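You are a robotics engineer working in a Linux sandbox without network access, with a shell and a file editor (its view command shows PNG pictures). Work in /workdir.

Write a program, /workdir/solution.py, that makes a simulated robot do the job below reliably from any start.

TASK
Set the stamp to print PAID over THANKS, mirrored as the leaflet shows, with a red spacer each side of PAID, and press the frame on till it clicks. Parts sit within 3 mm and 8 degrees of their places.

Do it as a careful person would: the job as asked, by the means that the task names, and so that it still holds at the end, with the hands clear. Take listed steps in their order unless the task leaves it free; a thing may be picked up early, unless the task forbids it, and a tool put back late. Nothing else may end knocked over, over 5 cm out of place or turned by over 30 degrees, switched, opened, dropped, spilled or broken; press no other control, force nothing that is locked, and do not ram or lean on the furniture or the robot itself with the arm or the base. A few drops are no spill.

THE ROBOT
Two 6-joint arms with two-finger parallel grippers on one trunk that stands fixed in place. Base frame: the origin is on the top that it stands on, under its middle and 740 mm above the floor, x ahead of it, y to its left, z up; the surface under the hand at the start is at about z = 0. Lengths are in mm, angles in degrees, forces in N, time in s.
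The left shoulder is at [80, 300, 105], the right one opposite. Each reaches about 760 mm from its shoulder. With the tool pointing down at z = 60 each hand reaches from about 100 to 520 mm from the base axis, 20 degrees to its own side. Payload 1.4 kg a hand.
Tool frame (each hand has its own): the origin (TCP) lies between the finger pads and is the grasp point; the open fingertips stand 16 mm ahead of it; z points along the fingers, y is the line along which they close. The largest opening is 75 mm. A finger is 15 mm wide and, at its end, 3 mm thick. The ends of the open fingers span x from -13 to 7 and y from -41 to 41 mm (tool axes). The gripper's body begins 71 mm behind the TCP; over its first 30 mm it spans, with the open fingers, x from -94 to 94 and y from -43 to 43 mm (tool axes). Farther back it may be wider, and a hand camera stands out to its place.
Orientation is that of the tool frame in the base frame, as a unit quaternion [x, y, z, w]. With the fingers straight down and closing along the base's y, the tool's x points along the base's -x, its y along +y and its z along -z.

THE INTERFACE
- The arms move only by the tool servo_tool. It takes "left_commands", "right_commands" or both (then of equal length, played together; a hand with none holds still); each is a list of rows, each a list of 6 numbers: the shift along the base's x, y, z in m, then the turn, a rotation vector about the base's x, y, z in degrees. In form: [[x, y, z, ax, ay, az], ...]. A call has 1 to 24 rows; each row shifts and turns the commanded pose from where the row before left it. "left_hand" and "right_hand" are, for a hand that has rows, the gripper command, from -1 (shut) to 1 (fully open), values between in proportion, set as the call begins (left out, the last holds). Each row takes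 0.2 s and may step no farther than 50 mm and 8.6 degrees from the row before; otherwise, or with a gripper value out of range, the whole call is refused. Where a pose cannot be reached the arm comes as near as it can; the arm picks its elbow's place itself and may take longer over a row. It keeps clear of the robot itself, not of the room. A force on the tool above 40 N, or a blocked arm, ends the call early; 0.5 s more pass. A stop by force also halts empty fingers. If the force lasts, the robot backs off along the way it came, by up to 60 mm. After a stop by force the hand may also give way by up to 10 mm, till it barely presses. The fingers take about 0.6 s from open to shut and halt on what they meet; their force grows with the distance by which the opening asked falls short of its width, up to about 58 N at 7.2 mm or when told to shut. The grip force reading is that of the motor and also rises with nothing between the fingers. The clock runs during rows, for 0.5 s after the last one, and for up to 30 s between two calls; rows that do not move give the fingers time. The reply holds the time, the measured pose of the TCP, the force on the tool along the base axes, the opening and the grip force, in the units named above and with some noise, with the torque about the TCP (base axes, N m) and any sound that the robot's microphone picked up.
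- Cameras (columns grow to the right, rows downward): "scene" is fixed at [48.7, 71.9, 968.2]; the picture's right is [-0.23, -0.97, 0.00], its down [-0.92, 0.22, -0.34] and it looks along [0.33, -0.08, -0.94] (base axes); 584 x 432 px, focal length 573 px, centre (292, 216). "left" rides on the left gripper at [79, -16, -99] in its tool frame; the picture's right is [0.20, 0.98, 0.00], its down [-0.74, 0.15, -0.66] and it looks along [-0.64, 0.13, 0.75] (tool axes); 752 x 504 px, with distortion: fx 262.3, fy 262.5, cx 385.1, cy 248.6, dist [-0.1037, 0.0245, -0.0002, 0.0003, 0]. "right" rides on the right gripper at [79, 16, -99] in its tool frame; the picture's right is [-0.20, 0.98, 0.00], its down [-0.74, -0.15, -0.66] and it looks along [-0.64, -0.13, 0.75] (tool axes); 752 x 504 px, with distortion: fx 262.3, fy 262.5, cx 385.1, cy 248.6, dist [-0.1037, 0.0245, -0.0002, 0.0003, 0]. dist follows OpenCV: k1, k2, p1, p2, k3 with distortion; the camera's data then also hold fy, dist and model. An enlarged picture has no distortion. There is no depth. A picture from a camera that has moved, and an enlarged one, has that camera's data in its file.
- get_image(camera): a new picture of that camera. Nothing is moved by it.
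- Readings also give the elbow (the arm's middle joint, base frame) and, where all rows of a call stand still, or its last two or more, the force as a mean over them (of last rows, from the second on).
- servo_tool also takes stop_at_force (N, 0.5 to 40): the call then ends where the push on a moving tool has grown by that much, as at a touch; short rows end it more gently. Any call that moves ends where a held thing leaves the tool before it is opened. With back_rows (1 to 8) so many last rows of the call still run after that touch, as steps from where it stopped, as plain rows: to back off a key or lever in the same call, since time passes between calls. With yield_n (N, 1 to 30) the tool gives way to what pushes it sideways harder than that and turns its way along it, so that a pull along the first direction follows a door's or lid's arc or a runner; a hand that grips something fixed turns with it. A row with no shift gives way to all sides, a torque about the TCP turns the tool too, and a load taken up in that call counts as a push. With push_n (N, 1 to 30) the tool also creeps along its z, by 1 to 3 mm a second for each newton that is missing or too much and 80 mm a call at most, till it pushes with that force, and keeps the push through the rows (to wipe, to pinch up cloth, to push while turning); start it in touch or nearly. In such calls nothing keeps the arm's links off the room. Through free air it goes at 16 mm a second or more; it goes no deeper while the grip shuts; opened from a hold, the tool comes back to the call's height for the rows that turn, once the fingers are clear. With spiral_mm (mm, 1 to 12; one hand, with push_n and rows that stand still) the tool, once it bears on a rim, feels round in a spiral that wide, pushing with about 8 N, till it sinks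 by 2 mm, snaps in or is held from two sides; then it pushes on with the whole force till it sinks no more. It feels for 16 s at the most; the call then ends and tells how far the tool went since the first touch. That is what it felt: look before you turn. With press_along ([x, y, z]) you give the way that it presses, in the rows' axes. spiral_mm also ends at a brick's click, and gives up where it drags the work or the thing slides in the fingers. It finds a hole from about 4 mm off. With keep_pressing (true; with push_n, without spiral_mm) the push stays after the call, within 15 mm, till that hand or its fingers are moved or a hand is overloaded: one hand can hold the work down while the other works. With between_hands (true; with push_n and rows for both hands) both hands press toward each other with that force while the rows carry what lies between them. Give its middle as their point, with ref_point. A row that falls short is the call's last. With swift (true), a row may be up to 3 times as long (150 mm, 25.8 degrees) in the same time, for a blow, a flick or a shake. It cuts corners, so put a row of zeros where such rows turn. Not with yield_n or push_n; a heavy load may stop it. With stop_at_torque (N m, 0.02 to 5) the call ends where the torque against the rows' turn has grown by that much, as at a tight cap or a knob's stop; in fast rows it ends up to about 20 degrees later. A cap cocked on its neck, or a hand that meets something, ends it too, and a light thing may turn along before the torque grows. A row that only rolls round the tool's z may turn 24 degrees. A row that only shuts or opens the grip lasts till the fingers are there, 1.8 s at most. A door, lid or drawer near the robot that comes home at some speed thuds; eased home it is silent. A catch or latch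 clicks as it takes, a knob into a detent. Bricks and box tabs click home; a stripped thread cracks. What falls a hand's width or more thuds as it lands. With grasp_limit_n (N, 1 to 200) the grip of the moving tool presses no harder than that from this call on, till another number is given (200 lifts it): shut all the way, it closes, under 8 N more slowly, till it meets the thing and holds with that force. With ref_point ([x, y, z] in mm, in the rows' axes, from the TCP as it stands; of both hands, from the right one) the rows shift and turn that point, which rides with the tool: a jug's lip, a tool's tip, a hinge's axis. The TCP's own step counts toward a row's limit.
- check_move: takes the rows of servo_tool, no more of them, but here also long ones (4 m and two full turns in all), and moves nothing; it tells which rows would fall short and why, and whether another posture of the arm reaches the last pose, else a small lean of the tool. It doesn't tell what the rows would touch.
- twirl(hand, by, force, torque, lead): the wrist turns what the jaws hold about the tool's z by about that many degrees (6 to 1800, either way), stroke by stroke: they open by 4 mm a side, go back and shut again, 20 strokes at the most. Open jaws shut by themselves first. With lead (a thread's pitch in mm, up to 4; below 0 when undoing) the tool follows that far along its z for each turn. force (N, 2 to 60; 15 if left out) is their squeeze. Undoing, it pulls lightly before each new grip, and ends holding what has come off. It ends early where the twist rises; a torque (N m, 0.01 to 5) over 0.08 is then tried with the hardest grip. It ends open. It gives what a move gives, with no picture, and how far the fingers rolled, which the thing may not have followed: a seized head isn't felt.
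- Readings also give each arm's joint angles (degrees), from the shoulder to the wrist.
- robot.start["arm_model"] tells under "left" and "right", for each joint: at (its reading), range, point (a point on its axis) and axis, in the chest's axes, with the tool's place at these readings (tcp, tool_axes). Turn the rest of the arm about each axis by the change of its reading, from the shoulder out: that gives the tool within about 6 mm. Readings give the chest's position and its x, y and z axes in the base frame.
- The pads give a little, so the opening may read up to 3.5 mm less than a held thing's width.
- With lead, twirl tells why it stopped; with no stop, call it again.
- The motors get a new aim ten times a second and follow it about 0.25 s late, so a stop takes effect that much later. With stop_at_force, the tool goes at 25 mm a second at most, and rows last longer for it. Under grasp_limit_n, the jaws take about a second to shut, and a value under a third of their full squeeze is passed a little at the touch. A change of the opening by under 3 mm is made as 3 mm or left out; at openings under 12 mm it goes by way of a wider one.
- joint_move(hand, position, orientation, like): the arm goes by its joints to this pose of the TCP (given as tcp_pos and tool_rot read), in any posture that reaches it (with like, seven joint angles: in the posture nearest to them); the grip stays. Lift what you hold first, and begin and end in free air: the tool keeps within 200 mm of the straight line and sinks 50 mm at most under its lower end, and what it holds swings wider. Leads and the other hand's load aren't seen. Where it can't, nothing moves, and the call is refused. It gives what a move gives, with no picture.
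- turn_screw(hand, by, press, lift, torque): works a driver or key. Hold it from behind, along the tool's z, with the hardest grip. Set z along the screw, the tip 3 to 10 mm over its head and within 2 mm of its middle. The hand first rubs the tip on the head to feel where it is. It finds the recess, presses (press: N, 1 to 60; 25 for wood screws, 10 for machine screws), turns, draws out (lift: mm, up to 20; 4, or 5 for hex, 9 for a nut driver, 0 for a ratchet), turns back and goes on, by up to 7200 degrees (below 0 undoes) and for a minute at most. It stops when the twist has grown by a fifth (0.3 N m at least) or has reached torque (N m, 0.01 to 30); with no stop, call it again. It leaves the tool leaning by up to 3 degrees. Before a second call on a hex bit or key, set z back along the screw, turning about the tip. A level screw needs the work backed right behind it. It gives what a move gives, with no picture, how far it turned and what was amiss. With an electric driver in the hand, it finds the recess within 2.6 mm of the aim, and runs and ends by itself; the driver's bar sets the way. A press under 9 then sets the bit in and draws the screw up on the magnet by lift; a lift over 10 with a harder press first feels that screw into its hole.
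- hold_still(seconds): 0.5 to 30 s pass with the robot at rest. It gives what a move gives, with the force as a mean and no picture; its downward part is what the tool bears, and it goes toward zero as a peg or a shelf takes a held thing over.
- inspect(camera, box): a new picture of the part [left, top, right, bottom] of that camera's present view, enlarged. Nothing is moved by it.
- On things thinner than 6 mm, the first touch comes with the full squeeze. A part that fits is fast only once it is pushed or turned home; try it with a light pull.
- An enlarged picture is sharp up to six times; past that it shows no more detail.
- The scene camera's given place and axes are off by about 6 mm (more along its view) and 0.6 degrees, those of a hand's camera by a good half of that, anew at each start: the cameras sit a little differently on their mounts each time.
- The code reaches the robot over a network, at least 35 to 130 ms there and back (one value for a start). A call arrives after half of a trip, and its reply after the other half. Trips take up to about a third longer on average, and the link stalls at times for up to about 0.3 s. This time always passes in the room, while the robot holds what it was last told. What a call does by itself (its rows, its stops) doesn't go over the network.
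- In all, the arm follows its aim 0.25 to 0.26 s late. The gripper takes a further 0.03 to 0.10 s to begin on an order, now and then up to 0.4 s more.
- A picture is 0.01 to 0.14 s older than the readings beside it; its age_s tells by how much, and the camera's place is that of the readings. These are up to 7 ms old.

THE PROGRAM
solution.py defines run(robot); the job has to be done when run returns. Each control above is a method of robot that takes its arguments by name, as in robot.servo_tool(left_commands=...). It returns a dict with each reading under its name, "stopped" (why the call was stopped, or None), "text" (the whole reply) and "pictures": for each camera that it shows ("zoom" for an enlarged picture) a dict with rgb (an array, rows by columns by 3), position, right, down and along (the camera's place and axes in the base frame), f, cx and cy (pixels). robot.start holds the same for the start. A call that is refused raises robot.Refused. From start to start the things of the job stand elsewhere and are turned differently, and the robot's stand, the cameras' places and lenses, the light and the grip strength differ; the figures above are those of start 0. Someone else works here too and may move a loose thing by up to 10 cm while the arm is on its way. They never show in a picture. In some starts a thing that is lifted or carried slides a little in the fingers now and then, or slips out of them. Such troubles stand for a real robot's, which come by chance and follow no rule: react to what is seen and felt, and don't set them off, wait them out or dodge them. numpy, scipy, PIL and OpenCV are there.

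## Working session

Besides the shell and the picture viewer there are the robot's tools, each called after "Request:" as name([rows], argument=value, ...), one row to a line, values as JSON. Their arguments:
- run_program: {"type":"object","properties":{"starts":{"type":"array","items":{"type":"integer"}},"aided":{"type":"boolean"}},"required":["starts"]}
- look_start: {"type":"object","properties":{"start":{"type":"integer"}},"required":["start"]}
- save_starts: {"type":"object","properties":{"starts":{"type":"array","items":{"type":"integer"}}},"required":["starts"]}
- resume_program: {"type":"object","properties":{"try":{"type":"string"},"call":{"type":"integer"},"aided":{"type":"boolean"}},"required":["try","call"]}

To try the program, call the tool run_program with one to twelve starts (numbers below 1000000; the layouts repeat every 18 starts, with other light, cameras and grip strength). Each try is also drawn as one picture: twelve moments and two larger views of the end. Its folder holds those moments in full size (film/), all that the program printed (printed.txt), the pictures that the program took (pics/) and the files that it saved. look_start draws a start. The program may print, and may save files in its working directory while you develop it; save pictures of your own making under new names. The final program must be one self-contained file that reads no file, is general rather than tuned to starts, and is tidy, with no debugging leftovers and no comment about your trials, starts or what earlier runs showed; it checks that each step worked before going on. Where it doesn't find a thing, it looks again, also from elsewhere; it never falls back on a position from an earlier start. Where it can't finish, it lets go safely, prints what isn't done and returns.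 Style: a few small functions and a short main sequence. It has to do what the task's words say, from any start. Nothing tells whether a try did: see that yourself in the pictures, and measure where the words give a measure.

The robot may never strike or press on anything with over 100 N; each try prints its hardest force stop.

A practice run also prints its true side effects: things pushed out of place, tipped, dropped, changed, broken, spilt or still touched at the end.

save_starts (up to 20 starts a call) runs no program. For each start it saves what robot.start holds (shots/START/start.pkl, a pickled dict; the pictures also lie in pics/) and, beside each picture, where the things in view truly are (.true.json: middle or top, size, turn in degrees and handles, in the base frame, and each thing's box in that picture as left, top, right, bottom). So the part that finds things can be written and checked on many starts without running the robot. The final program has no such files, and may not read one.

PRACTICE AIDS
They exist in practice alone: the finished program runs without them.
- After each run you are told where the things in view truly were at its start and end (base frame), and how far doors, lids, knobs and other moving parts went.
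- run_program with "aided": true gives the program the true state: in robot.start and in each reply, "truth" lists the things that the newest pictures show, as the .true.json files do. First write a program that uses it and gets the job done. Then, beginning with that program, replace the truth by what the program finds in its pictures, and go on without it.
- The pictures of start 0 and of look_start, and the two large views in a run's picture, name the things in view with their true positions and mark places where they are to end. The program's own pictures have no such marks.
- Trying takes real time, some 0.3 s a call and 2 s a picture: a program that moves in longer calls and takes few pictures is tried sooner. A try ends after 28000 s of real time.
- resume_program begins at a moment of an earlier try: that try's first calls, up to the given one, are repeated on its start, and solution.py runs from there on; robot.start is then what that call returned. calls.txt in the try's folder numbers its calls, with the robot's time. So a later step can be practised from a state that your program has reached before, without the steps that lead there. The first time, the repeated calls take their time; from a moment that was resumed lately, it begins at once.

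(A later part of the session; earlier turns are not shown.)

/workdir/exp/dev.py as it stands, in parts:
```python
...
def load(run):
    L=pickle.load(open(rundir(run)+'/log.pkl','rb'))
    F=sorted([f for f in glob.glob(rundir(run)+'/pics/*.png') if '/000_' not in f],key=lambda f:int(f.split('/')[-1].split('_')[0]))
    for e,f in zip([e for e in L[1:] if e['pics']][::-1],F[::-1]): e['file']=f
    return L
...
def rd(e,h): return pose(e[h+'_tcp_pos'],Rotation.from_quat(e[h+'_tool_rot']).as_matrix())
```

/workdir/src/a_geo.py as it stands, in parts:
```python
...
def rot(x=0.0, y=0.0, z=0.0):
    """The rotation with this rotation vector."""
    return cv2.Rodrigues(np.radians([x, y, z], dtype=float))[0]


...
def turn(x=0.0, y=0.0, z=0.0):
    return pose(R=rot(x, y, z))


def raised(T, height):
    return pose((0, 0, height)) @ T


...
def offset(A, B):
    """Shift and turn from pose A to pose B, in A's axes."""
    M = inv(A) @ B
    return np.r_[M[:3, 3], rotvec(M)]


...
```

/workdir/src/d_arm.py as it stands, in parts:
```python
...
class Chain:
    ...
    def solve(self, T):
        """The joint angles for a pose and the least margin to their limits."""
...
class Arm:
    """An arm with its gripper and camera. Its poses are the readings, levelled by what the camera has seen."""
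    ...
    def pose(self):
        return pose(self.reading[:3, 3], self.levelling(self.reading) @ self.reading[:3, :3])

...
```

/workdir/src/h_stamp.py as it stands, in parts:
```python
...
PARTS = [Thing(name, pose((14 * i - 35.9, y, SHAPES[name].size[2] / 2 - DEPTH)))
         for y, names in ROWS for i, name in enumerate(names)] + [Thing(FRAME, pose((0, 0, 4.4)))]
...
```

```bash
cd /workdir && cat src/f_plan.py src/g_act.py
```

```text
# ---------------------------------------------------------------- choosing grips and places

LEANS = (0, -12, 12, -24, 24, -36, 36)  # above 0 the fingers' heel comes down, below 0 the camera
SIDES = (X, -X, Y, -Y)
HOVER = 45


def grips(thing, cants=(0,)):
    """Tool poses that take the thing across two faces, the most upright first. A cant tips the hand sideways."""
    for lean, cant, axis, sense in product(LEANS, cants, (1,) if thing.name == FRAME else (1, 0, 2), (1, -1)):
        across = sense * thing.T[:3, axis]
        if abs(across[2]) < .5:
            standing = thing.name != FRAME and abs(thing.T[2, 2]) > .7
            tips = (13 if standing else 2 if thing.name == FRAME else 4 + abs(cant) / 5) + 7 * np.sin(np.radians(abs(lean)))
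            along = unit(np.cross(across, -Z))
            yield (pose([*thing.place[:2], thing.foot + tips], np.c_[along, across, np.cross(along, across)])
                   @ pose((standing * np.clip(lean / 6, -4, 0), 0, 0)) @ turn(x=cant) @ turn(y=lean) @ pose(-TIP))


def in_hand(thing, grip):
    """The thing in the tool's axes, once the fingers have squared it up."""
    T = inv(grip) @ thing.T
    across = T[:3, abs(T[1, :3]).argmax()]
    return Thing(thing.name, pose(T[:3, 3] * (1, 0, 1), aligning(across * np.sign(across[1]), Y) @ T[:3, :3]))


def fits(arm, grip, gap, heights, foot=0):
    """Whether the open hand has room at this pose, and reaches it from above."""
    points = arm.points(raised(grip, -foot), gap)
    return headroom(heights, points) > 2 and trunk_room(points) > 3 and arm.reaches(grip, raised(grip, 38))


def easy(arm, grip):
    """Whether a pose is well within the joints' limits, with the camera and the wrist well away from the arm's foot."""
    camera, wrist = (arm.place_of(p)[0] for p in apply(grip, [arm.camera[:3, 3], WRIST]))
    return camera > 115 and wrist > 165 and arm.ease(grip) > 10


def seatable(load, T):
    """Whether a thing held like this is square and upright, with no fingertip standing out toward its neighbour."""
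    edge = apply(inv(T), np.linspace((7, 0, 16), (7, 0, -4), 11))
    return T[1, 1] > .995 and T[2, 2] < -.88 and (edge[edge[:, 2] < 14, 0] > .7 - load.shape.size[0] / 2).all()


def seating(bench, left, load, slot):
    """The likeness of a held thing with which the hand can set it in the slot, the camera over the filled side."""
    for T in load.likenesses():
        tool = slot @ inv(T)
        if (seatable(load, T) and left.reaches(tool, raised(tool, HOVER))
                and route(bench, left, raised(tool, HOVER), pose(unit(left.foot - slot[:3, 3]) * 10) @ tool)):
            return T


def rest_lean(load, up):
    """The lean at which a held thing, let go, comes to rest with this side up."""
    for T in load.likenesses():
        x, y, z = T[:3, :3] @ up
        lean = np.degrees(np.arctan2(x, -z))
        if abs(y) < .3 and abs(lean) < 61:
            return np.clip(lean, -40, 40), T


def useful(left, thing, heights):
    """Whether the left hand could take it from here and seat it, or else stand it up."""
    for grip in grips(thing):
        load = in_hand(thing, grip)
        if (load.T[1, 1] > .9 and load.T[2, 2] < -.99 if thing.upright else rest_lean(load, Z)):
            if easy(left, grip) and fits(left, grip, round(load.width + 12), heights):
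                return True
    return False


def staging(bench, arm, left, load, ups, without=None):
    """Tool poses for setting a held thing down on clear, even ground where it is of use to the left hand."""
    heights = bench.heights(16, without)
    free = room(~bench.step & ~bench.solid() & (heights == 0))
    spots = [p for p in TABLE[::10, ::10].reshape(-1, 3) if p[0] > 130 and free[cells(p)] > 22
             and 215 < left.place_of(p)[0] < 410 and 170 < arm.place_of(p)[0] < 430 and left.place_of(p)[1] > -15
             and all(apart(p, tried) > 30 for tried in bench.tried[-3:]) and not left.misses(p)]
    spots.sort(key=lambda p: -min(free[cells(p)], 50) + .1 * max(left.place_of(p)[0], arm.place_of(p)[0]))
    for lean, T in filter(None, (rest_lean(load, up) for up in ups)):
        for spot, roll in product(spots[:40:2], (0, 30, -30, 60, -60, 90, -90)):
            tool = pose(spot) @ turn(z=heading(spot - arm.foot) + roll) @ DOWN @ turn(y=lean) @ pose(-T[:3, 3])
            up = (tool @ T)[:3, abs((tool @ T)[2, :3]).argmax()]
            rest = Thing(load.name, pose(spot, aligning(up * np.sign(up[2]), Z) @ (tool @ T)[:3, :3]))
            tool, rest.T = raised(tool, -rest.foot), raised(rest.T, -rest.foot)
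            if (free[cells(rest.points)].min() > 8 and fits(arm, tool, round(load.width + 12), heights)
                    and any(useful(left, Thing(load.name, like), heights) for like in rest.likenesses())):
                yield tool, rest


def choose_grip(bench, arm, left, thing, slot):
    """A grip that brings the thing a step on: into its slot, upright to the left hand, or at least nearer."""
    heights = bench.heights(3, thing)
    tests = [lambda load: arm is left and load.name != UNREAD and seating(bench, left, load, slot) is not None] + [
        lambda load, ups=ups: any(staging(bench, arm, left, load, ups, thing)) for ups in ([Z], SIDES)]
    for cants in ((0,), (15, -15))[:1 if thing.name == FRAME else 2]:
        options = [g for g in grips(thing, cants) if fits(arm, g, round(in_hand(thing, g).width + 12), heights, thing.foot)
                   and not any((abs(offset(g, T)) < (30, 30, 30, 9, 9, 9)).all() for T in arm.missed)]
        options.sort(key=lambda g: -min(arm.ease(g, raised(g, 38)), 7) - min(trunk_room(arm.points(g, 28)), 25) / 3)
        allowed = lru_cache(lambda i: route(bench, arm, raised(options[i], 38), options[i]))
        for test, i in product(tests, range(len(options))):
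            if test(in_hand(thing, options[i])) and allowed(i):
                return options[i]
    raise OutOfReach(f"the {arm.name} hand has no grip on the {thing.name}")


def route(bench, arm, goal, *onward):
    """A short way to a pose that keeps well clear of the things and that the robot allows, or None."""
    heights, ends = bench.heights(15), (arm.pose, goal)
    spare = [clearance(heights, arm.points(T)) - 2 for T in ends]

    def ways():
        tight, (first, last) = [], ([[], *([hub] for hub in arm.hubs(T))] for T in ends)
        for via in sorted((a + b for a, b in product(first, last)), key=len):
            way = arm.path(*via, goal)
            lack = max(min(35, *(s + .4 * apart(T[:3, 3], end[:3, 3]) for s, end in zip(spare, ends)))
                       - clearance(heights, arm.points(T)) for T in way[1:])
            if lack <= 0:
                yield via, way
            elif lack < 25:
                tight.append((lack, via, way))
        yield from (entry[1:] for entry in sorted(tight, key=lambda entry: entry[0])[:2])

    for via, way in ways():
        objection = arm.objection(*via, goal, *onward)
        if not objection or "no clear posture" in objection:
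            return None if objection else way
    return None


# ---------------------------------------------------------------- moving things

SURVEY = {  # radius, bearing and lean of the poses from which each hand looks the table over
    "left": ((300, 0, 0), (300, 33, 0), (300, 62, 0), (170, 85, 18), (230, 135, 0), (150, 45, 0), (170, 0, 0)),
    "right": ((300, 0, 0), (300, 25, 0), (300, 50, 0), (425, 37, 12), (420, 22, 12), (410, 3, 12),
              (175, -5, -15), (160, 55, -15), (135, 105, 3)),
}


def travel(bench, arm, *goals, gap=75):
    """Go to the first of these poses that can be reached, and come to rest. An empty hand opens this wide."""
    way = next(filter(None, (route(bench, arm, goal) for goal in goals if arm.reaches(goal))), None)
    if way is None:
        raise OutOfReach(f"the {arm.name} arm has no way there")
    if arm.play(rows(way + way[-1:] * 3), None if arm.load else gap)["stopped"]:
        raise Setback(f"the {arm.name} arm was stopped on its way")


def lift(arm, height):
    while height > 20 and not arm.reaches(raised(arm.pose, height)):
        height -= 5
    goal = raised(arm.pose, height)
    arm.move(goal)
    if goal[2, 3] - arm.pose[2, 3] > 8:
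        arm.move(raised(arm.pose, goal[2, 3] - arm.pose[2, 3]))


def park(bench, arm):
    rest = arm.polar(210, -15, 125)
    if apart(arm.pose[:3, 3], rest[:3, 3]) > 30:
        with suppress(Setback):
            travel(bench, arm, rest)


def lookouts(arm, swing=0):
    return [arm.polar(radius, bearing + swing, 110, lean) for radius, bearing, lean in SURVEY[arm.name]]


def calibrate(arm):
    views = []
    for T in lookouts(arm)[2::-1]:
        arm.play(rows(arm.path(T)), 75)
        views.append(arm.look(apply(arm.pose, (6, 0, 15)), 48))
    arm.calibrate(views)


def survey(bench, arm, swing):
    for T in lookouts(arm, swing):
        if arm.place_of(T[:3, 3])[0] < 350 or headroom(bench.heights(12), arm.points(T)) > 10:
            with suppress(Setback):
                travel(bench, arm, T)
                bench.scan(arm)
    park(bench, arm)


def visit(bench, arm, point):
    """Look at a place from close by. Gives the thing that is nearest to it."""
    bearing, heights = heading(point - arm.foot), bench.heights(12)
    asides = (95, -95) if arm.holds(FRAME) else (0,)
    views = [pose([*point[:2], 15]) @ turn(z=bearing + roll) @ DOWN @ turn(y=lean) @ pose((-ahead, aside, -95))
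             for ahead, lean in ((30, 0), (30, 20), (-25, 0), (-25, -15), (-60, -15), (-60, 0))
             for roll, aside in product((0, 45, -45, 90, -90), asides)]
    views += sorted((T for T in lookouts(arm) if apply(inv(T @ arm.camera), point)[2] > 100
                     and apart(T[:3, 3], point) < 130), key=lambda T: apart(T[:3, 3], point))
    views = [T for T in views if clearance(heights, arm.points(T)) > 15 and arm.place_of(T[:3, 3])[0] > 130]
    travel(bench, arm, *views)
    return bench.scan(arm, point)


def approach(bench, arm, thing):
    """Look closely at a thing, which may have been moved. Gives it as it is now."""
    names = (thing.name, UNREAD) if thing.name != UNREAD else (*GLYPHS, UNREAD)
    seen = visit(bench, arm, thing.place)
    if not (seen and seen.name in names and apart(seen.place, thing.place) < 120) and thing in bench.things:
        seen = bench.examine(arm, thing.name if thing.name in (MOUNT, FRAME, SPACER) else UNREAD, thing.place)
        if seen:
            arm.level(seen)
        elif thing.name != MOUNT:
            thing.name = None
    if not (seen and seen.name in names):
        raise Setback(f"the {names[0]} is not where it was")
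    return seen


def check_load(arm):
    """See how the held thing sits in the fingers, where it is squeezed and may slide or turn. Tells if it was seen."""
    thing, across = arm.carried(), abs(arm.load.T[1, :3]).round()
    shape = thing.shape.scaled(1 + across * min(0, (arm.gap + 1.1) / arm.load.width - 1))
    view = arm.look(thing.place, shape.radius + 9)
    T, share = fit(view, shape, search(view, shape, [thing.T], 9, .7)[0], slack=np.r_[3, 3, 3, .1 + 6 * across])
    if share < .85:
        T, share = fit(view, shape, T, slack=(3, 3, 3, 8, 8, 8))
    debug("load", thing.name, (inv(arm.pose) @ T)[:3, 3], offset(thing.T, T), round(share, 2), arm.gap, fitted(view, thing.name))
    if share > .68:
        arm.load.T = inv(arm.pose) @ T
    return share > .68


def take(bench, arm, thing, grip):
    held, relation = in_hand(thing, grip), inv(thing.T) @ grip
    travel(bench, arm, raised(grip, 38), gap=held.width + 12)
    height, reach = 38, 24
    for _ in range(8):
        if not follow(arm.look(thing.place, thing.shape.radius + reach + 3), thing, reach):
            raise Setback(f"the {thing.name} is not where it was")
        arm.level(thing)
        grip = thing.T @ relation
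        if apart(grip[:3, 3], arm.pose[:3, 3]) < 3 or height == 38:
            height = {38: 24, 24: 7, 7: 0}[height]
        arm.move(raised(grip, height), 10)
        if height == 0:
            break
        reach = 5
    else:
        raise Setback(f"the hand did not settle over the {thing.name}")
    if norm(grip[:3, 3] - arm.pose[:3, 3]) > 1.3:
        arm.move(grip)
    debug("grip", offset(grip, arm.pose))
    if norm(grip[:3, 3] - arm.pose[:3, 3]) > 5:
        arm.missed.append(grip)
        raise Setback(f"the {arm.name} hand did not get down to the {thing.name}")
    arm.grip(0)
    held.T[[0, 2], 3] = apply(inv(arm.pose), thing.place)[[0, 2]]
    arm.load = held
    bench.things = [other for other in bench.things if other is not thing]
    lift(arm, 55)


def lower(arm, depth, step=3):
    """Go down till the hand is held up, and ease off. Tells whether it touched."""
    start, lags = arm.pose[2, 3], []
    for i in range(1, int(depth / step) + 1):
        arm.play([[0, 0, -step / 1000, 0, 0, 0]])
        lags.append(arm.pose[2, 3] - (start - i * step))
        if i > 2 and lags[-1] > np.median(lags[1:-1][:4]) + 3:
            arm.play([[0, 0, .002, 0, 0, 0]])
            return True
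    return False


def let_go(arm, spare=12):
    arm.grip(arm.load.width + spare)
    arm.load = None
    lift(arm, 45)


def set_down(bench, arm, left):
    """Set the load down where the left hand can go on with it."""
    def plan():
        for ups in ([Z], SIDES):
            for tool, rest in staging(bench, arm, left, arm.load, ups):
                if route(bench, arm, raised(tool, 38), tool):
                    return tool, rest
        raise Setback(f"no room for the {arm.load.name}")

    visit(bench, arm, plan()[1].place)
    check_load(arm)
    tool, rest = plan()
    travel(bench, arm, raised(tool, 38))
    arm.move(raised(tool, 26))
    lower(arm, 48)
    rest.T[:3, 3] = arm.carried().place
    let_go(arm)
    bench.things.append(rest)
    if abs(rest.T[2, 2]) < .5:
        bench.tried.append(rest.place.copy())
```

```bash
cd /workdir && cat src/h_stamp.py src/z_main.py exp/logger.py exp/ed.py
```

```text
# ---------------------------------------------------------------- the stamp

ROWS = ((15.5, (SPACER, *"DIAP", SPACER)), (-15.5, "SKNAHT"))  # as seen from above, left to right
DEPTH, POISE = 9.2, 13.5  # of a channel, and how high over its slot a block is lined up
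PARTS = [Thing(name, pose((14 * i - 35.9, y, SHAPES[name].size[2] / 2 - DEPTH)))
         for y, names in ROWS for i, name in enumerate(names)] + [Thing(FRAME, pose((0, 0, 4.4)))]


class Stamp:
    """The mount and the parts that are in it, which are posed in the mount's axes."""

    def __init__(self, bench, arm):
        self.bench, self.arm, self.parts, self.mount = bench, arm, [], Thing(MOUNT, pose())

    def note(self, parts):
        self.parts = parts
        self.mount.shape.fill(parts)

    def locate(self):
        """Find the mount anew. Its x points away from the arm, and keeps to that end once parts are in."""
        seen = approach(self.bench, self.arm, self.bench.named(MOUNT)[0])
        outward = self.mount.T[:3, 0] if self.parts else seen.place - self.arm.foot
        self.mount.T = max(seen.likenesses(), key=lambda T: T[:3, 0] @ outward)

    def sight(self, reach=4):
        """Look at the mount past the fingers and what they hold."""
        view, tilt = self.arm.look(self.mount.place, 54 + reach, hiding=True), 2 if reach > 10 else .3
        if not follow(view, self.mount, reach, (10, 10, 10, tilt, tilt, 4)):
            raise Setback("the mount is not where it was")
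        if reach > 10:
            self.arm.level(self.mount)
            self.bench.named(MOUNT)[0].T = self.mount.T
        return self.arm.view(view.picture, hiding=True)

    def overlook(self):
        """A view of the whole mount from above, which a load does not hide."""
        views = product((0, 15, -15), (40, 10), (45, -45) if self.arm.load else (0,))
        travel(self.bench, self.arm, *(self.mount.T @ pose((x, y, 66)) @ DOWN @ turn(y=lean) for lean, x, y in views))
        return self.sight(22)

    def find(self, view, part):
        """The block as it stands at or a little beyond its place in the channel, or None."""
        fits = [fit(view, part.shape, self.mount.T @ part.T @ pose((x, 0, 0)), (.6, .4, .25, .15), (3, .3, .02, .02, .02, .02))
                for x in range(0, 13, 2) if part.place[0] + x < 37]
        T, share = max(fits, key=lambda result: result[1])
        if part.name == SPACER:
            likeness = np.mean(view.sample(view.pixels(apply(T, GRID[10:-10, 12:-12] - 2.5 * Z)))[..., 1] > .6)
        else:
            face = view.sample(view.pixels(apply(T, GRID)), ink_map(view, T[:3, 3]))
            likeness = cv2.matchTemplate(face, TEMPLATES[part.name], cv2.TM_CCOEFF_NORMED).max()
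        debug("  find", part.name, offset(self.mount.T @ part.T, T)[:2], round(share, 2), round(likeness, 2))
        if share > .4 and likeness > .65:
            return Thing(part.name, pose((apply(inv(self.mount.T), T[:3, 3])[0], *part.place[1:])))

    def review(self):
        """Look into the channels, and note the blocks up to the first that is not in its place."""
        view, parts = self.overlook(), []
        view.screens.append((self.mount.T, self.mount.shape.own_boxes))
        for part in PARTS[:-1]:
            block = self.find(view, part)
            if block is None:
                break
            parts.append(block)
            view.screens.append((self.mount.T @ block.T, block.shape.boxes))
        self.note(parts)

    def closed(self):
        """Whether the frame is seen to lie flat on the mount."""
        view, place = self.overlook(), self.mount.T @ PARTS[-1].T
        view.screens += [(self.mount.T @ part.T, part.shape.boxes) for part in self.parts[:-1]]
        T, share = fit(view, SHAPES[FRAME], place)
        debug("closed", offset(place, T), share)
        return share > .45 and (abs(offset(place, T)) < (3, 3, 4, 8, 8, 8)).all()

    def miss(self, slot):
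        """Where the load is, seen from a pose in the mount's axes."""
        return offset(self.mount.T @ slot, self.arm.carried().T)

    def tool(self, slot):
        return self.mount.T @ slot @ inv(self.arm.load.T)

    def shift(self, by):
        """Move the hand along the mount's axes, and look."""
        self.arm.move(pose(self.mount.T[:3, :3] @ by) @ self.arm.pose, 3)
        self.sight()

    def align(self, slot, tolerance):
        """Bring the load through free air to a pose in the mount's axes."""
        arm, gain = self.arm, 1
        for _ in range(7):
            arm.move(nudge(arm.carried().T, gain * offset(arm.carried().T, self.mount.T @ slot)) @ inv(arm.load.T), 8)
            self.sight(6)
            debug("align", self.miss(slot), arm.force)
            if (abs(self.miss(slot)) < tolerance).all():
                return
            if self.miss(slot)[2] > 3 and arm.force[2] > 5:
                raise Setback(f"the {arm.load.name} is held up above its place")
            gain = .75

    def release(self, slot):
        part = Thing(self.arm.load.name, slot)
        let_go(self.arm, 8)
        self.note(self.parts + [part])


def sink(stamp, slot, height):
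    """Lower the load till it is this high over its slot, steering while it is above the rim. Tells how high it ends."""
    for _ in range(9):
        _, y, z = stamp.miss(slot)[:3]
        debug("sink", stamp.miss(slot), stamp.arm.force, round(height, 1))
        if z < height + 1.5:
            break
        y *= z > DEPTH - 2
        stamp.shift((0, -.7 * y, max(height - z, -6) * (stamp.arm.force[2] < 4.5 and abs(y) < 1)))
    return stamp.miss(slot)[2]


def close_up(stamp, slot):
    """Slide the load along its row till it meets the neighbour. Gives how far the hand is held back."""
    lag = 0
    for _ in range(7):
        x, y, z = stamp.miss(slot)[:3]
        debug("close", stamp.miss(slot), stamp.arm.force, round(lag, 1))
        if x < 1 or lag > 8:
            break
        step = min(x + 2, 6)
        stamp.shift((-step, *(z > DEPTH - 2) * .7 * np.array([-y, POISE - z])))
        lag += step - (x - stamp.miss(slot)[0])
    return lag


def hover(stamp, *poses):
    """Bring the load to the first of these poses in the mount's axes that can be reached, and look at both."""
    arm = stamp.arm
    travel(stamp.bench, arm, *map(stamp.tool, poses))
    if not (check_load(arm) and seatable(arm.load, arm.load.T)):
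        raise Setback(f"the {arm.load.name} has moved in the fingers")
    stamp.sight(22)


def seat(stamp, slot):
    """Bring the held block down beside its neighbour and up against it; with no room beside, they meet above the rim."""
    arm, row = stamp.arm, [p.place[0] + 14 for p in stamp.parts if p.place[1] == slot[1, 3]]
    beside = pose((max(row + [slot[0, 3]]) + 4.5, *slot[1:3, 3]), rot(y=2.5))
    crowded = beside[0, 3] > 35
    hover(stamp, raised(beside, HOVER))
    stamp.align(raised(beside, 30), (3, 3, 4, 2, 2, 2))
    stamp.align(raised(beside, POISE), (2, .9, 2.3, 2, 2, 1.5))
    lag = close_up(stamp, slot) if crowded else 0
    height = np.clip(2 - apply(slot @ inv(arm.load.T), hand_points(14))[:, 2].min(), 1.5, 4)
    if sink(stamp, slot, height) > 6:
        stamp.shift((lag + 1, 0, 0))
        raise Setback(f"the {arm.load.name} did not enter the channel")
    if not crowded:
        close_up(stamp, slot)
    stamp.release(slot)
    stamp.review()


def cap(stamp, slot):
    """Lower the held frame over the blocks and press it till it clicks."""
    arm, middle = stamp.arm, np.mean([part.place[0] for part in stamp.parts])
    hover(stamp, *(slot @ pose((x, y, HOVER)) for x, y in product((10, -20), (85, -85))))
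    stamp.align(slot @ pose((middle, 0, 34)), (2, 2, 4, 2, 2, 1.5))
    stamp.align(slot @ pose((middle, 0, 20)), (.7, .6, 2, 1.5, 1.5, .6))
    arm.heard = ""
    for _ in range(12):
        x, y, z = stamp.miss(slot)[:3]
        debug("cap", stamp.miss(slot), arm.force)
        if z < 6:
            break
        stamp.shift((.7 * (middle - x), -.7 * y, -4 * (arm.force[2] < 4)))
    else:
        raise Setback("the frame does not go over the blocks")
    for force in (8, 16, 24, 30):
        arm.play([[0] * 6] * 12, push_n=force, press_along=[0, 0, -1])
        debug("press", force, stamp.miss(slot), arm.force, arm.heard)
        if "snap" in arm.heard or "click" in arm.heard:
            return stamp.release(slot)
    raise Setback("the frame did not click")


# ---------------------------------------------------------------- the job


def look_for(bench, arms, *names):
    """Unless such a thing is known, survey the table anew, from other poses each time."""
    if not bench.named(*names):
        bench.things, swing = bench.named(MOUNT), next(bench.swings)
        park(bench, arms[0])
        for arm in arms[::-1]:
            survey(bench, arm, swing)
        debug("things", *[f"{t.name}{t.place.round().astype(int).tolist()}{'' if t.upright else '*'}" for t in bench.things])
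    if not bench.named(*names):
        raise Setback(f"no {names[0]} is in sight")


def pick_up(bench, arms, name, slot):
    """Take the part, or else a block that has to be stood up to be read. Where one arm has failed, the other tries."""
    def rank(choice):
        thing, arm = choice
        from_left, from_right = (apart(thing.place, one.foot) for one in arms)
        return (arm.misses(thing.place), thing.name != name, not thing.upright, from_left,
                (arm is left) != (from_left < max(410, from_right)))

    left, names = arms[0], [name] + [UNREAD] * (name in GLYPHS)
    look_for(bench, arms, *names)
    thing, arm = min(product(bench.named(*names), arms), key=rank)
    park(bench, arms[arm is left])
    try:
        thing = approach(bench, arm, thing)
        debug("take", arm.name, thing.name, thing.place, round(thing.T[2, 2], 2))
        if thing.name in names:
            arm.grip(thing.shape.size[1] + 12)
            take(bench, arm, thing, choose_grip(bench, arm, left, thing, slot))
    except OutOfReach:
        arm.missed.append(thing.T)
        raise


def back_off(arms):
    for arm in arms:
        if arm.pose[2, 3] < 85:
            with suppress(Slip):
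                lift(arm, 40)


def fit_next(bench, arms, stamp, unsure):
    """Get the next part to the left hand, by way of the table if need be, and put it in."""
    (left, right), count, tries, setbacks = arms, len(stamp.parts), 0, 0
    for _ in range(40):
        try:
            if unsure:
                look_for(bench, arms, MOUNT)
                park(bench, right)
                stamp.locate()
                unsure = left.holds(FRAME)
                if not unsure:
                    stamp.review()
            if len(stamp.parts) > count:
                return
            part, holder = PARTS[len(stamp.parts)], next((arm for arm in arms if arm.load), None)
            place = stamp.mount.T @ part.T
            seen = holder and check_load(holder)
            ready = seating(bench, left, left.load, place) if left.holds(part.name) and seen and tries < 2 else None
            if ready is not None:
                left.load.T, tries = ready, tries + 1
                (cap if part.name == FRAME else seat)(stamp, part.T)
                unsure = False
            elif holder:
                set_down(bench, holder, left)
                tries = 0
            else:
                pick_up(bench, arms, part.name, place)
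        except Setback as setback:
            setbacks, unsure = setbacks + 1, len(stamp.parts) < len(PARTS)
            back_off(arms)
            if setbacks > 10:
                raise
            if setbacks % 4 == 0:
                bench.forget_blocks()
            elif isinstance(setback, Slip):
                bench.things.append(setback.thing)
    raise Setback("too many steps were needed")


def withdraw(bench, arms):
    """Set down whatever is still held, and take the hands clear."""
    for arm in arms:
        with suppress(Setback):
            if arm.load:
                set_down(bench, arm, arms[0])
        park(bench, arm)
        with suppress(Slip):
            if arm.load:
                lower(arm, 150)
                let_go(arm)


def run(robot):
    arms, bench = [Arm(robot, name) for name in ("left", "right")], Bench()
    stamp = Stamp(bench, arms[0])
    try:
        for arm in arms:
            calibrate(arm)
            park(bench, arm)
        while len(stamp.parts) < len(PARTS):
            fit_next(bench, arms, stamp, unsure=not stamp.parts)
        if not stamp.closed():
            raise Setback("the frame has clicked but is not seen to lie flat")
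        print("Done: the blocks are in and the frame has clicked.")
    except (Setback, robot.Refused) as reason:
        print(f"Not done: {reason}. Still to go in: {', '.join(part.name for part in PARTS[len(stamp.parts):]) or 'nothing'}.")
    withdraw(bench, arms)


# ---- development harness
import pickle, traceback, time as _time
np.set_printoptions(suppress=True, precision=2, linewidth=200)
LOG = []; DBG = open('dbg.txt', 'w')
def tname(t):
    n = t['name']; return SPACER if 'spacer' in n else n[7].upper() if n.startswith('letter') else MOUNT if 'mount' in n else FRAME if 'frame' in n else n
class Spy:
    def __init__(s, r):
        s._r = r; s.start = r.start
        if 'arm_model' not in r.start or len(r.start.get('pictures', {})) < 3:
            s.start = {**r.hold_still(seconds=.5), **{'arm_model': {'left': {'at': [0.38, 25.74, 0.0, 76.85, 78.7, 89.69, 0.37], 'range': [[-148.0, 173.0], [-88.0, 118.0], [0.0, 0.0], [2.0, 175.0], [-88.0, 88.0], [2.0, 178.0], [-118.0, 118.0]], 'point': [[60.0, 300.0, -40.9], [80.0, 299.8, 0.0], [80.0, 299.8, 0.0], [194.6, 299.1, 237.8], [446.8, 297.4, 243.0], [484.6, 297.2, 168.1], [444.4, 297.3, 133.7]], 'axis': [[0.0, 0.0, -1.0], [0.0066, 1.0, 0.0], [0.0, 0.0, 0.0], [0.0066, 1.0, 0.0], [0.0066, 1.0, 0.0], [0.9997, -0.0066, -0.0225], [0.0225, 0.0053, 0.9997]], 'slides': [False, False, False, False, False, False, False], 'tcp': [397.4, 296.6, 3.7], 'tool_axes': [[-0.9997, 0.0001, 0.0225], [0.0, 1.0, -0.0053], [-0.0225, -0.0053, -0.9997]]}, 'right': {'at': [0.41, 26.57, 0.0, 73.86, 81.37, 89.66, 0.29], 'range': [[-148.0, 173.0], [-88.0, 118.0], [0.0, 0.0], [2.0, 175.0], [-88.0, 88.0], [2.0, 178.0], [-118.0, 118.0]], 'point': [[60.0, -300.0, -40.9], [80.0, -299.8, 0.0], [80.0, -299.8, 0.0], [198.1, -299.0, 236.2], [449.9, -297.2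, 250.8], [487.0, -297.0, 175.6], [446.5, -297.0, 141.6]], 'axis': [[0.0, 0.0, 1.0], [-0.0071, 1.0, 0.0], [0.0, 0.0, 0.0], [-0.0071, 1.0, 0.0], [-0.0071, 1.0, 0.0], [-0.9995, -0.0071, 0.0313], [-0.0314, 0.0058, -0.9995]], 'slides': [False, False, False, False, False, False, False], 'tcp': [398.4, -296.4, 12.0], 'tool_axes': [[-0.9995, -0.002, 0.0313], [-0.0018, 1.0, 0.0058], [-0.0314, 0.0058, -0.9995]]}}, 'chest position': [-0.1, 0.1, 104.9], 'chest axes': [[1.0, 0.0, 0.0], [0.0, 1.0, 0.0], [0.0, 0.0, 1.0]]}}; s.start['pictures'] = {c: r.get_image(camera=c)['pictures'][c] for c in ('left', 'right')}
        pass; s.Refused = r.Refused; s.truth = r.start.get('truth'); s.n = 0; s._log('start', {}, s.start)
    def _log(s, kind, kw, r):
        e = {k: v for k, v in r.items() if k != 'pictures'}; e['kind'] = kind; e['args'] = kw; e['n'] = s.n; s.n += 1
        e['pics'] = {c: {k: v for k, v in p.items() if k != 'rgb'} for c, p in (r.get('pictures') or {}).items()}
        if r.get('truth'): s.truth = r['truth']
        s.last = r; LOG.append(e)
    def __getattr__(s, name):
        f = getattr(s._r, name)
        def g(**kw):
            r = f(**kw); s._log(name, kw, r); return r
        return g
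def note(**kw): LOG[-1].setdefault('notes', {}).update(kw)
_look = Arm.look
def _look2(self, *a, **k):
    v = _look(self, *a, **k); v.n = LOG[-1]['n']; note(T=v.T, screens=v.screens, tool=self.pose, arm=self.name); return v
Arm.look = _look2
def debug(*a):
    print(LOG[-1]['n'], *[' '.join('%5.1f' % x for x in b) + ' |' if isinstance(b, np.ndarray) else b for b in a], file=DBG, flush=True)
def _init(self, m):
    Exception.__init__(self, m); debug('SETBACK', m); SETBACKS.append(m)
    if len(SETBACKS) > 20: raise RuntimeError('too many setbacks')
SETBACKS = []
_choose = choose_grip
def choose_grip(bench, arm, left, thing, slot):
    try: return _choose(bench, arm, left, thing, slot)
    except OutOfReach:
        note(state=dict(things=[(t.name, t.T) for t in bench.things], ground=np.packbits(bench.ground), step=np.packbits(bench.step), thing=bench.things.index(thing), slot=slot, arm=arm.name,
                        arms={a.name: (a.tilts, a.joints, a.reading, a.gap) for a in (arm, left)})); raise
Setback.__init__ = _init
_fit = fit; _last = [None]
def fit(view, shape, T, *a, **k):
    r = _fit(view, shape, T, *a, **k); _last[0] = r; return r
def _note(view, name, val):
    d = LOG[getattr(view, 'n', -1)].setdefault('notes', {}); d['fit%s%d' % (name, len(d))] = val
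def fitted(view, name): _note(view, name, _last[0]); return ''
_follow = follow
def follow(view, thing, *a, **k):
    r = _follow(view, thing, *a, **k); _note(view, thing.name, _last[0])
    if not r: debug('follow failed', thing.name, round(_last[0][1], 2))
    return r
_identify = identify
def identify(view, kind, point):
    name, T = _identify(view, kind, point); _note(view, name or kind, (T, _fit(view, SHAPES[name], T, (.15,))[1] if name else 0)); LOG[view.n]['notes']['spot'] = (kind, point); return name, T
_run = run
def run(robot):
    spy = Spy(robot); t0 = _time.process_time()
    try: _run(spy)
    except Exception as e: traceback.print_exc(file=DBG); DBG.flush(); print(repr(e))
    finally:
        pickle.dump(LOG, open('log.pkl', 'wb')); print('calls', spy.n, 'cpu', round(_time.process_time() - t0))
def sub(f,a,b,n=1):
    f='/workdir/src/'+f if '/' not in f else f
    s=open(f).read(); assert s.count(a)>=1,(f,a); assert n==0 or s.count(a)==n,(f,a,s.count(a)); open(f,'w').write(s.replace(a,b))
def func(f,name,new):
    """replace a top-level function or class"""
    import re
    f='/workdir/src/'+f; s=open(f).read()
    m=re.search(r'^(def|class) %s\b.*?(?=^\S|\Z)'%name,s,re.S|re.M); assert m,name
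    tail='\n\n' if m.end()<len(s) else ''
    open(f,'w').write(s[:m.start()]+(new.strip('\n')+'\n'+tail if new else '')+s[m.end():])
def meth(f,name,new):
    import re
    f='/workdir/src/'+f; s=open(f).read()
    m=re.search(r'^    def %s\b.*?\n(?=\n    \S|\n\n\S|\Z)'%name,s,re.S|re.M); assert m,name
    open(f,'w').write(s[:m.start()]+(new.strip('\n')+'\n' if new else '')+s[m.end()+(0 if new else 1):])
```

```bash
cd /workdir && cat exp/dev.py exp/show.py exp/calls.py exp/t25.py; grep -n -E "SETBACK|take|things" runs/024_start39/dbg.txt | cut -c1-260
```

```text
import pickle,glob,time,sys,json
import numpy as np
np.set_printoptions(suppress=True,precision=2,linewidth=220)
for f in sorted(glob.glob('/workdir/src/[a-y]_*.py')): exec(compile(open(f).read(),f,'exec'))
import os
if os.path.exists('/workdir/pics/m.png'): os.remove('/workdir/pics/m.png')
def rundir(run):
    a,_,b=str(run).partition(':'); return glob.glob(f'/workdir/runs/{int(a):03d}_start{b or "*"}')[0]
def load(run):
    L=pickle.load(open(rundir(run)+'/log.pkl','rb'))
    F=sorted([f for f in glob.glob(rundir(run)+'/pics/*.png') if '/000_' not in f],key=lambda f:int(f.split('/')[-1].split('_')[0]))
    for e,f in zip([e for e in L[1:] if e['pics']][::-1],F[::-1]): e['file']=f
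    return L
def pic(run,e):
    (c,p),=e['pics'].items(); f=e['file']; return dict(p,rgb=np.ascontiguousarray(cv2.imread(f)[...,::-1]))
def mkview(run,e):
    p=pic(run,e); v=View(p,e['notes']['T'],e['notes']['screens']); v.rgb=p['rgb']; return v
def draw(v,name,T,im=None,k=1,col=(0,255,0)):
    im=cv2.resize(v.rgb[...,::-1],None,fx=k,fy=k,interpolation=cv2.INTER_CUBIC) if im is None else im
    P,D,L,w=(SHAPES[name] if isinstance(name,str) else name).edges(apply(inv(T),v.eye)); P=L[np.arange(len(L)),w.argmax(1)]; P=apply(T,P); P=P[v.shows(P)]
    for p in (v.pixels(P)+.5)*k-.5: cv2.circle(im,(int(p[0]*16),int(p[1]*16)),16,col,-1,cv2.LINE_AA,4)
    return im
def sheet(ims,c,f='/workdir/pics/m.png',s=1):
    h=max(i.shape[0] for i in ims);w=max(i.shape[1] for i in ims)
    ims=[cv2.copyMakeBorder(i,0,h-i.shape[0],0,w-i.shape[1],0) for i in ims]
    while len(ims)%c: ims.append(ims[0]*0)
    cv2.imwrite(f,cv2.resize(np.vstack([np.hstack(ims[i:i+c]) for i in range(0,len(ims),c)]),None,fx=s,fy=s,interpolation=cv2.INTER_AREA))
def tname(t):
    n=t['name']; return SPACER if 'spacer' in n else n[7].upper() if n.startswith('letter') else MOUNT if 'mount' in n else FRAME if 'frame' in n else None
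def rd(e,h): return pose(e[h+'_tcp_pos'],Rotation.from_quat(e[h+'_tool_rot']).as_matrix())
# show.py run n1 n2 ... : pictures with noted fits
from dev import *
run=sys.argv[1]; L=load(run); a=sys.argv[2:]; s=.5; c=4
ns=[]
for x in a:
    if x.startswith('s='): s=float(x[2:])
    elif x.startswith('c='): c=int(x[2:])
    elif '-' in x: lo,hi=map(int,x.split('-')); ns+=[e['n'] for e in L[lo:hi+1] if 'T' in e.get('notes',{})]
    else: ns.append(max(e['n'] for e in L[:int(x)+1] if e['pics']))
ims=[]
for n in ns:
    e=L[n]; v=mkview(run,e); im=np.ascontiguousarray(v.rgb[...,::-1]); txt=str(n)
    for k,val in e['notes'].items():
        if k.startswith('fit'): im=draw(v,k[3:].rstrip('0123456789'),val[0],im); txt+=f' {k[3:9]} {val[1]:.2f}'
    cv2.putText(im,txt,(5,28),0,.9,(0,255,255),2); ims.append(im)
sheet(ims,min(c,len(ims)),s=s)
# calls.py run lo-hi [thing]
from dev import *
L=load(sys.argv[1]); lo,hi=map(int,sys.argv[2].split('-')); who=sys.argv[3:] 
for e in L[lo:hi+1]:
    a=e['args']
    if e['kind']=='servo_tool':
        h='left' if 'left_commands' in a else 'right'
        c=np.array(a[h+'_commands']); print(e['n'],h[0],len(c),(c.sum(0)*[1000,1000,1000,1,1,1]).round(1),'' if a.get(h+'_hand') is None else 'g%.0f'%((a[h+'_hand']+1)*37.5),e[h+'_tcp_pos'],e[h+'_finger_gap'],e[h+'_ft_force'],e['stopped'] or '',[l for l in e['text'].splitlines() if 'sound' in l or 'hear' in l or 'click' in l or 'thud' in l] or '')
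    elif e['kind']=='check_move': print(e['n'],'check',e['text'][:150])
    elif e['pics'] and who and e.get('truth'): print('   ',e['n'],[(tname(t),t['centre'],t['yaw'],t.get('tilt')) for t in e['truth'] if tname(t) in who])
from dev import *
class A: pass
ims=[]
for d in sorted(glob.glob('/workdir/runs/02[34]*')):
    run=d.split('/')[-1].replace('_start',':'); L=load(run); out=[]
    for h,ns in (('left',(2,4,6)),('right',(10,12,14))):
        es=[e for e in L[:20] if e['pics'] and e.get('notes',{}).get('arm')==h][:3]
        views=[mkview(run,e) for e in es]; a=A(); a.gap=74.9
        a.given_camera=inv(rd(L[0],h))@camera_pose(L[0]['pics'][h]); a.wide=views[0]
        Arm.calibrate(a,views); out.append(a.camera[:3,3]-a.given_camera[:3,3])
        if run=='024:41' and h=='left':
            v=View(views[0].picture,a.given_camera); light=np.exp(np.max([w.image[...,0] for w in views],0)); ticks=np.arange(-12,12,.1)
            for side in (-1,1):
                tip=np.array([6.5,side*(a.gap/2+1.6),15]); uv=v.pixels(tip)+np.stack(np.meshgrid(ticks,ticks),-1)*v.scale(tip); shade=v.sample(uv,light)
                ims+=[cv2.cvtColor(np.clip(shade*1.3,0,255).astype('u1'),cv2.COLOR_GRAY2BGR),cv2.cvtColor(255*(shade<(np.percentile(shade,3)+np.median(shade))/2).astype('u1'),cv2.COLOR_GRAY2BGR)]
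    print(run,*[o.round(1) for o in out])
sheet(ims,4)
1:97 things I[286, -347, 11] H[348, -327, 18] L[375, -228, 18] P[360, -189, 19] N[456, -301, 17] spacer[513, -323, 16] spacer[415, -42, 4]* E[311, -174, 19] A[502, -99, 21] S[169, -82, 13] frame[489, -199, 15] K[404, -213, 21] A[432, -255, 20] D[126, -332, 11]
3:110 take right spacer 510.4 -320.4  18.7 | 1.0
7:156 take left spacer 172.0  20.7  15.8 | 1.0
23:206 take right D 129.3 -336.4   8.3 | 1.0
27:267 take left D 228.9  45.6  17.0 | 1.0
30:283 SETBACK the left arm has no way there
34:294 SETBACK the left arm has no way there
39:328 take left D 268.4 249.9  12.6 | 1.0
56:376 take right I 289.4 -343.2  10.9 | 1.0
60:420 take left I 172.7  21.8  17.9 | 1.0
63:436 SETBACK the left arm has no way there
68:446 SETBACK the left arm has no way there
74:484 take left I 271.7 250.3  12.1 | 1.0
77:499 SETBACK the left arm has no way there
95:536 take right A 499.3 -98.3  21.7 | 1.0
99:579 take left A 171.8  21.5  18.4 | 1.0
102:595 SETBACK the left arm has no way there
108:605 SETBACK the left arm has no way there
115:640 take left A 271.8 250.2  11.8 | 1.0
117:653 SETBACK the A is not in the fingers
122:666 take left unread block 291.0 245.8   8.0 | 0.0
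126:709 take right A 429.9 -253.5  18.6 | 1.0
130:752 take left A 174.2  21.3  17.4 | 1.0
133:768 SETBACK the left arm has no way there
139:780 SETBACK the left arm has no way there
146:801 SETBACK the A is not in the fingers
151:814 take left A 271.0 350.4  11.5 | 1.0
155:855 take left A 270.5 351.4  11.8 | 1.0
158:870 SETBACK the left arm has no way there
165:906 take left A 269.3 348.9  12.6 | 1.0
183:951 take left unread block 272.0 256.3   8.2 | 0.0
187:1014 take left A 267.8 341.8  11.6 | 1.0
188:1093 things H[354, -324, 19] L[370, -227, 19] P[356, -189, 17] E[313, -176, 19] spacer[413, -47, 6]* frame[490, -203, 13] S[177, -81, 12] K[399, -217, 22] N[455, -300, 21] T[66, -126, 15] mount[337, 36, 37] A[269, 344, 11]
189:1097 take right P 347.5 -185.9  18.8 | 1.0
193:1141 take left P 172.6  22.3  17.6 | 1.0
212:1187 take right spacer 403.5 -47.9   7.0 | 0.0
216:1231 take left spacer 224.7 -20.0  10.6 | 1.0
239:1279 take left S 182.9 -70.8  15.2 | 1.0
260:1326 take right K 397.2 -215.2  19.8 | 1.0
264:1372 take left K 175.3   6.5  20.7 | 1.0
267:1391 SETBACK the left arm has no way there
277:1402 SETBACK the left arm has no way there
288:1437 take left K 172.6 110.4  14.1 | 1.0
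291:1452 SETBACK the left arm has no way there
301:1462 SETBACK the left arm has no way there
312:1497 take left K 170.7 110.7  14.6 | 1.0
315:1513 SETBACK the left arm has no way there
325:1523 SETBACK the left arm has no way there
336:1558 take left K 172.1 110.1  14.4 | 1.0
339:1573 SETBACK the left arm has no way there
349:1583 SETBACK the left arm has no way there
360:1618 take left K 171.1 111.5  14.5 | 1.0
362:1631 SETBACK the K is not in the fingers
374:    take(bench, arm, thing, choose_grip(bench, arm, left, thing, slot))
376:  File "solution.py", line 1082, in take
394:    if len(SETBACKS) > 20: raise RuntimeError('too many setbacks')
```

```bash
cd /workdir && sed -n 27,38p runs/024_start39/dbg.txt | cut -c1-200; cd exp; python calls.py 24:39 276-296 | cut -c1-330; sed -n 264,290p ../runs/024_start39/dbg.txt | cut -c1-200; python calls.py 24:39 1384-1403 | cut -c1-330
```

```text
267 take left D 228.9  45.6  17.0 | 1.0
279 grip  -0.6   0.0   0.3   0.1   0.2  -0.1 |
282 load D   3.1   0.2  15.9 |  -0.4   0.7  -0.0  -1.5  -0.2  -0.0 | 0.93 14.3 
283 SETBACK the left arm has no way there
292   find spacer   1.2   0.1 | 0.92 1.0
292   find D   6.7   0.8 | 0.31 0.15
293 load D   3.2   0.2  15.7 |  -0.2  -0.0   0.1   0.1  -0.1  -0.0 | 0.91 14.3 
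294 SETBACK the left arm has no way there
301   find spacer   1.1   0.0 | 0.95 1.0
301   find D   0.3   0.9 | 0.31 0.23
302 load D   3.1   0.2  15.8 |   0.0   0.0  -0.1   0.1   0.0  -0.0 | 0.91 14.3 
307 load D   3.1   0.2  15.7 |  -0.0  -0.0   0.0   0.1  -0.1  -0.0 | 0.91 14.3 
276 l 2 [ -0.7   0.5 -17.9  -0.2   0.2   0.5]  [228.1, 39.8, 37.5] 28.4 [0.8, 0.7, 1.1]  
278 l 1 [-0.3  0.1 -7.3 -0.   0.4  0.2]  [227.7, 39.6, 30.0] 28.4 [0.2, -0.5, 1.5]  
279 l 1 [ 1.   1.2  0.3 -0.1  0.1 -0.1]  [228.5, 40.2, 30.0] 28.4 [0.4, -0.6, -0.6]  
280 l 5 [0. 0. 0. 0. 0. 0.] g0 [228.8, 40.6, 29.8] 14.3 [0.5, 0.5, -0.2]  
281 l 3 [ 0.  0. 55.  0. -0. -0.]  [229.3, 42.4, 80.0] 14.3 [-1.0, 1.3, -1.2]  
283 check every row is in reach
284 l 3 [ 0.  0. 40.  0. -0. -0.]  [228.7, 42.2, 120.1] 14.3 [-0.6, 2.2, -1.0]  
285 check every row is in reach
286 l 24 [ 82.8  32.4   6.3   8.7  -7.6 155.6]  [310.0, 74.3, 129.0] 14.3 [-2.3, 1.3, -1.6]  
287 l 5 [ 32.8 -31.1 -16.2  -0.2  -0.7   0. ]  [344.2, 44.2, 114.2] 14.3 [0.0, 0.6, -0.9]  
290 check every row is in reach
291 l 13 [  8.4  25.3 -13.7  -3.4   2.4 -57.3]  [352.4, 67.5, 100.5] 14.3 [0.9, -1.3, -0.4]  
294 check every row is in reach
295 check every row is in reach
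296 l 13 [ -0.1 -16.7   9.6   2.7  -1.9  58.7]  [351.6, 50.6, 106.4] 14.3 [1.2, -0.9, -0.7]  
1372 take left K 175.3   6.5  20.7 | 1.0
1387 grip  -0.2  -0.1   0.4   0.0   0.0  -0.4 |
1390 load K   2.9   0.3  14.4 |  -0.4   0.6   0.6   0.0   0.1  -0.0 | 0.88 14.0 
1391 SETBACK the left arm has no way there
1400   find spacer   1.0   0.1 | 0.96 1.0
1400   find D   1.1   0.0 | 0.92 0.97
1400   find I   1.2   0.3 | 0.85 0.98
1400   find A   1.2   0.0 | 0.82 0.95
1400   find P   1.3  -0.0 | 0.82 0.9
1400   find spacer   1.5  -0.1 | 0.88 1.0
1400   find S   1.1   0.0 | 0.8 0.97
1400   find K   3.4  -0.4 | 0.34 0.1
1401 load K   3.2   0.2  13.9 |  -0.3  -0.1   0.4  -0.0  -0.1  -0.0 | 0.89 14.0 
1402 SETBACK the left arm has no way there
1409   find spacer   1.0  -0.0 | 0.94 1.0
1409   find D   1.0  -0.1 | 0.9 0.97
1409   find I   1.1   0.2 | 0.87 0.98
1409   find A   1.1  -0.1 | 0.81 0.95
1409   find P   1.2  -0.1 | 0.83 0.92
1409   find spacer   1.3  -0.2 | 0.9 1.0
1409   find S   1.1  -0.1 | 0.9 0.96
1409   find K  -0.2  -0.2 | 0.35 0.2
1410 load K   3.2   0.2  13.9 |  -0.0  -0.0   0.0   0.0  -0.0  -0.0 | 0.9 14.0 
1415 load K   3.3   0.2  13.7 |  -0.0   0.1   0.2   0.0  -0.2  -0.0 | 0.9 14.0 
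1437 take left K 172.6 110.4  14.1 | 1.0
1448 grip  -0.5  -0.5   0.8  -0.0  -0.0  -0.2 |
1451 load K   4.1   0.2  14.8 |  -0.9   0.8   0.7  -0.0  -0.2  -0.0 | 0.89 14.0 
1385 l 2 [  0.2   1.5 -16.2   0.    0.1   0.3]  [172.6, -2.4, 42.0] 28.4 [-1.1, 0.0, 0.7]  
1387 l 1 [ 0.6 -0.6 -8.2 -0.4 -0.   0.2]  [172.5, -3.2, 32.6] 28.4 [0.2, -2.9, 0.8]  
1388 l 5 [0. 0. 0. 0. 0. 0.] g0 [172.5, -2.8, 31.3] 14.0 [-0.7, -0.9, -0.6]  
1389 l 3 [ 0.  0. 55.  0. -0. -0.]  [173.9, -2.8, 83.3] 14.0 [0.5, 0.8, -1.2]  
1391 check every row is in reach
1392 l 3 [ 0.  0. 40.  0. -0. -0.]  [173.1, -3.0, 125.2] 14.0 [-1.0, 3.0, -1.6]  
1393 check every row is in reach
1394 l 24 [180.1  55.7 -14.7   5.5  -7.1 151.2]  [351.4, 55.9, 112.9] 14.0 [0.2, 0.2, 0.1]  
1395 l 2 [0. 0. 0. 0. 0. 0.]  [351.4, 55.8, 112.8] 14.0 [-0.3, 0.6, -0.4]  
1398 check every row is in reach
1399 l 13 [ -2.1  13.1 -12.6  -2.3  -0.8 -60.1]  [351.6, 67.0, 100.6] 14.0 [0.4, 0.3, 0.8]  
1402 check every row is in reach
1403 check every row is in reach
```

```bash
cd /workdir/exp && cat > t26.py <<'E'
from dev import *
run,nm,nl=sys.argv[1],int(sys.argv[2]),int(sys.argv[3]); i=int(sys.argv[4])
L=load(run)
class R: pass
r=R(); r.start=dict(L[0]); r.start['pictures']={c:dict(p,rgb=np.zeros((504,752,3),'u1')) for c,p in L[0]['pics'].items()}
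arm=Arm(r,'left')
print([k for k in L[nm]['notes']],[k for k in L[nl]['notes']])
M=[v for k,v in L[nm]['notes'].items() if k.startswith('fitmount')][-1][0]
e=L[nl]; T=[v for k,v in e['notes'].items() if k.startswith('fit')][-1][0]; ld=inv(e['notes']['tool'])@T
print(M[:3],ld[:3]); print('level',offset(rd(L[nl-1],'left'),e['notes']['tool']))
for p in PARTS[:12]:
  for H in (ld,ld@turn(z=180)):
    out=[]
    for ex,pt in ((0,0),(5.5,2.5)):
        tool=M@p.T@pose((ex,0,0),rot(y=pt))@inv(H)
        if (tool[:3,0]@M[:3,0])>0: continue
        for h in (0,45):
            q,m=arm.chain.solve(raised(tool,h)); out.append(round(m,1))
    if out: print(p.name,out,q.round(0))
print(arm.chain.limits.T)
E
python t26.py 24:39 292 293 1; python t26.py 24:39 1400 1401 7
```

```text
['T', 'screens', 'tool', 'arm', 'fitmount4'] ['T', 'screens', 'tool', 'arm', 'fitD4']
[[  0.97   0.23  -0.02 332.35]
 [ -0.23   0.97   0.01  28.95]
 [  0.02  -0.01   1.    36.42]] [[-1.    0.    0.    3.18]
 [ 0.    1.    0.03  0.18]
 [-0.    0.03 -1.   15.65]]
['T', 'screens', 'tool', 'arm', 'fitmount4'] ['T', 'screens', 'tool', 'arm', 'fitK4']
[[  0.97   0.23   0.03 328.99]
 [ -0.23   0.97  -0.    29.32]
 [ -0.03  -0.01   1.    36.82]] [[-1.   -0.    0.01  3.16]
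 [-0.    1.    0.    0.23]
 [-0.01  0.   -1.   13.92]]Traceback (most recent call last):
  File "/workdir/exp/t26.py", line 10, in <module>
    print(M[:3],ld[:3]); print('level',offset(rd(L[nl-1],'left'),e['notes']['tool']))
                                              ~~^^^^^^^^^^^^^^^^
  File "/workdir/exp/dev.py", line 30, in rd
    def rd(e,h): return pose(e[h+'_tcp_pos'],Rotation.from_quat(e[h+'_tool_rot']).as_matrix())
                             ~^^^^^^^^^^^^^^
KeyError: 'left_tcp_pos'
Traceback (most recent call last):
  File "/workdir/exp/t26.py", line 10, in <module>
    print(M[:3],ld[:3]); print('level',offset(rd(L[nl-1],'left'),e['notes']['tool']))
                                              ~~^^^^^^^^^^^^^^^^
  File "/workdir/exp/dev.py", line 30, in rd
    def rd(e,h): return pose(e[h+'_tcp_pos'],Rotation.from_quat(e[h+'_tool_rot']).as_matrix())
                             ~^^^^^^^^^^^^^^
KeyError: 'left_tcp_pos'
```

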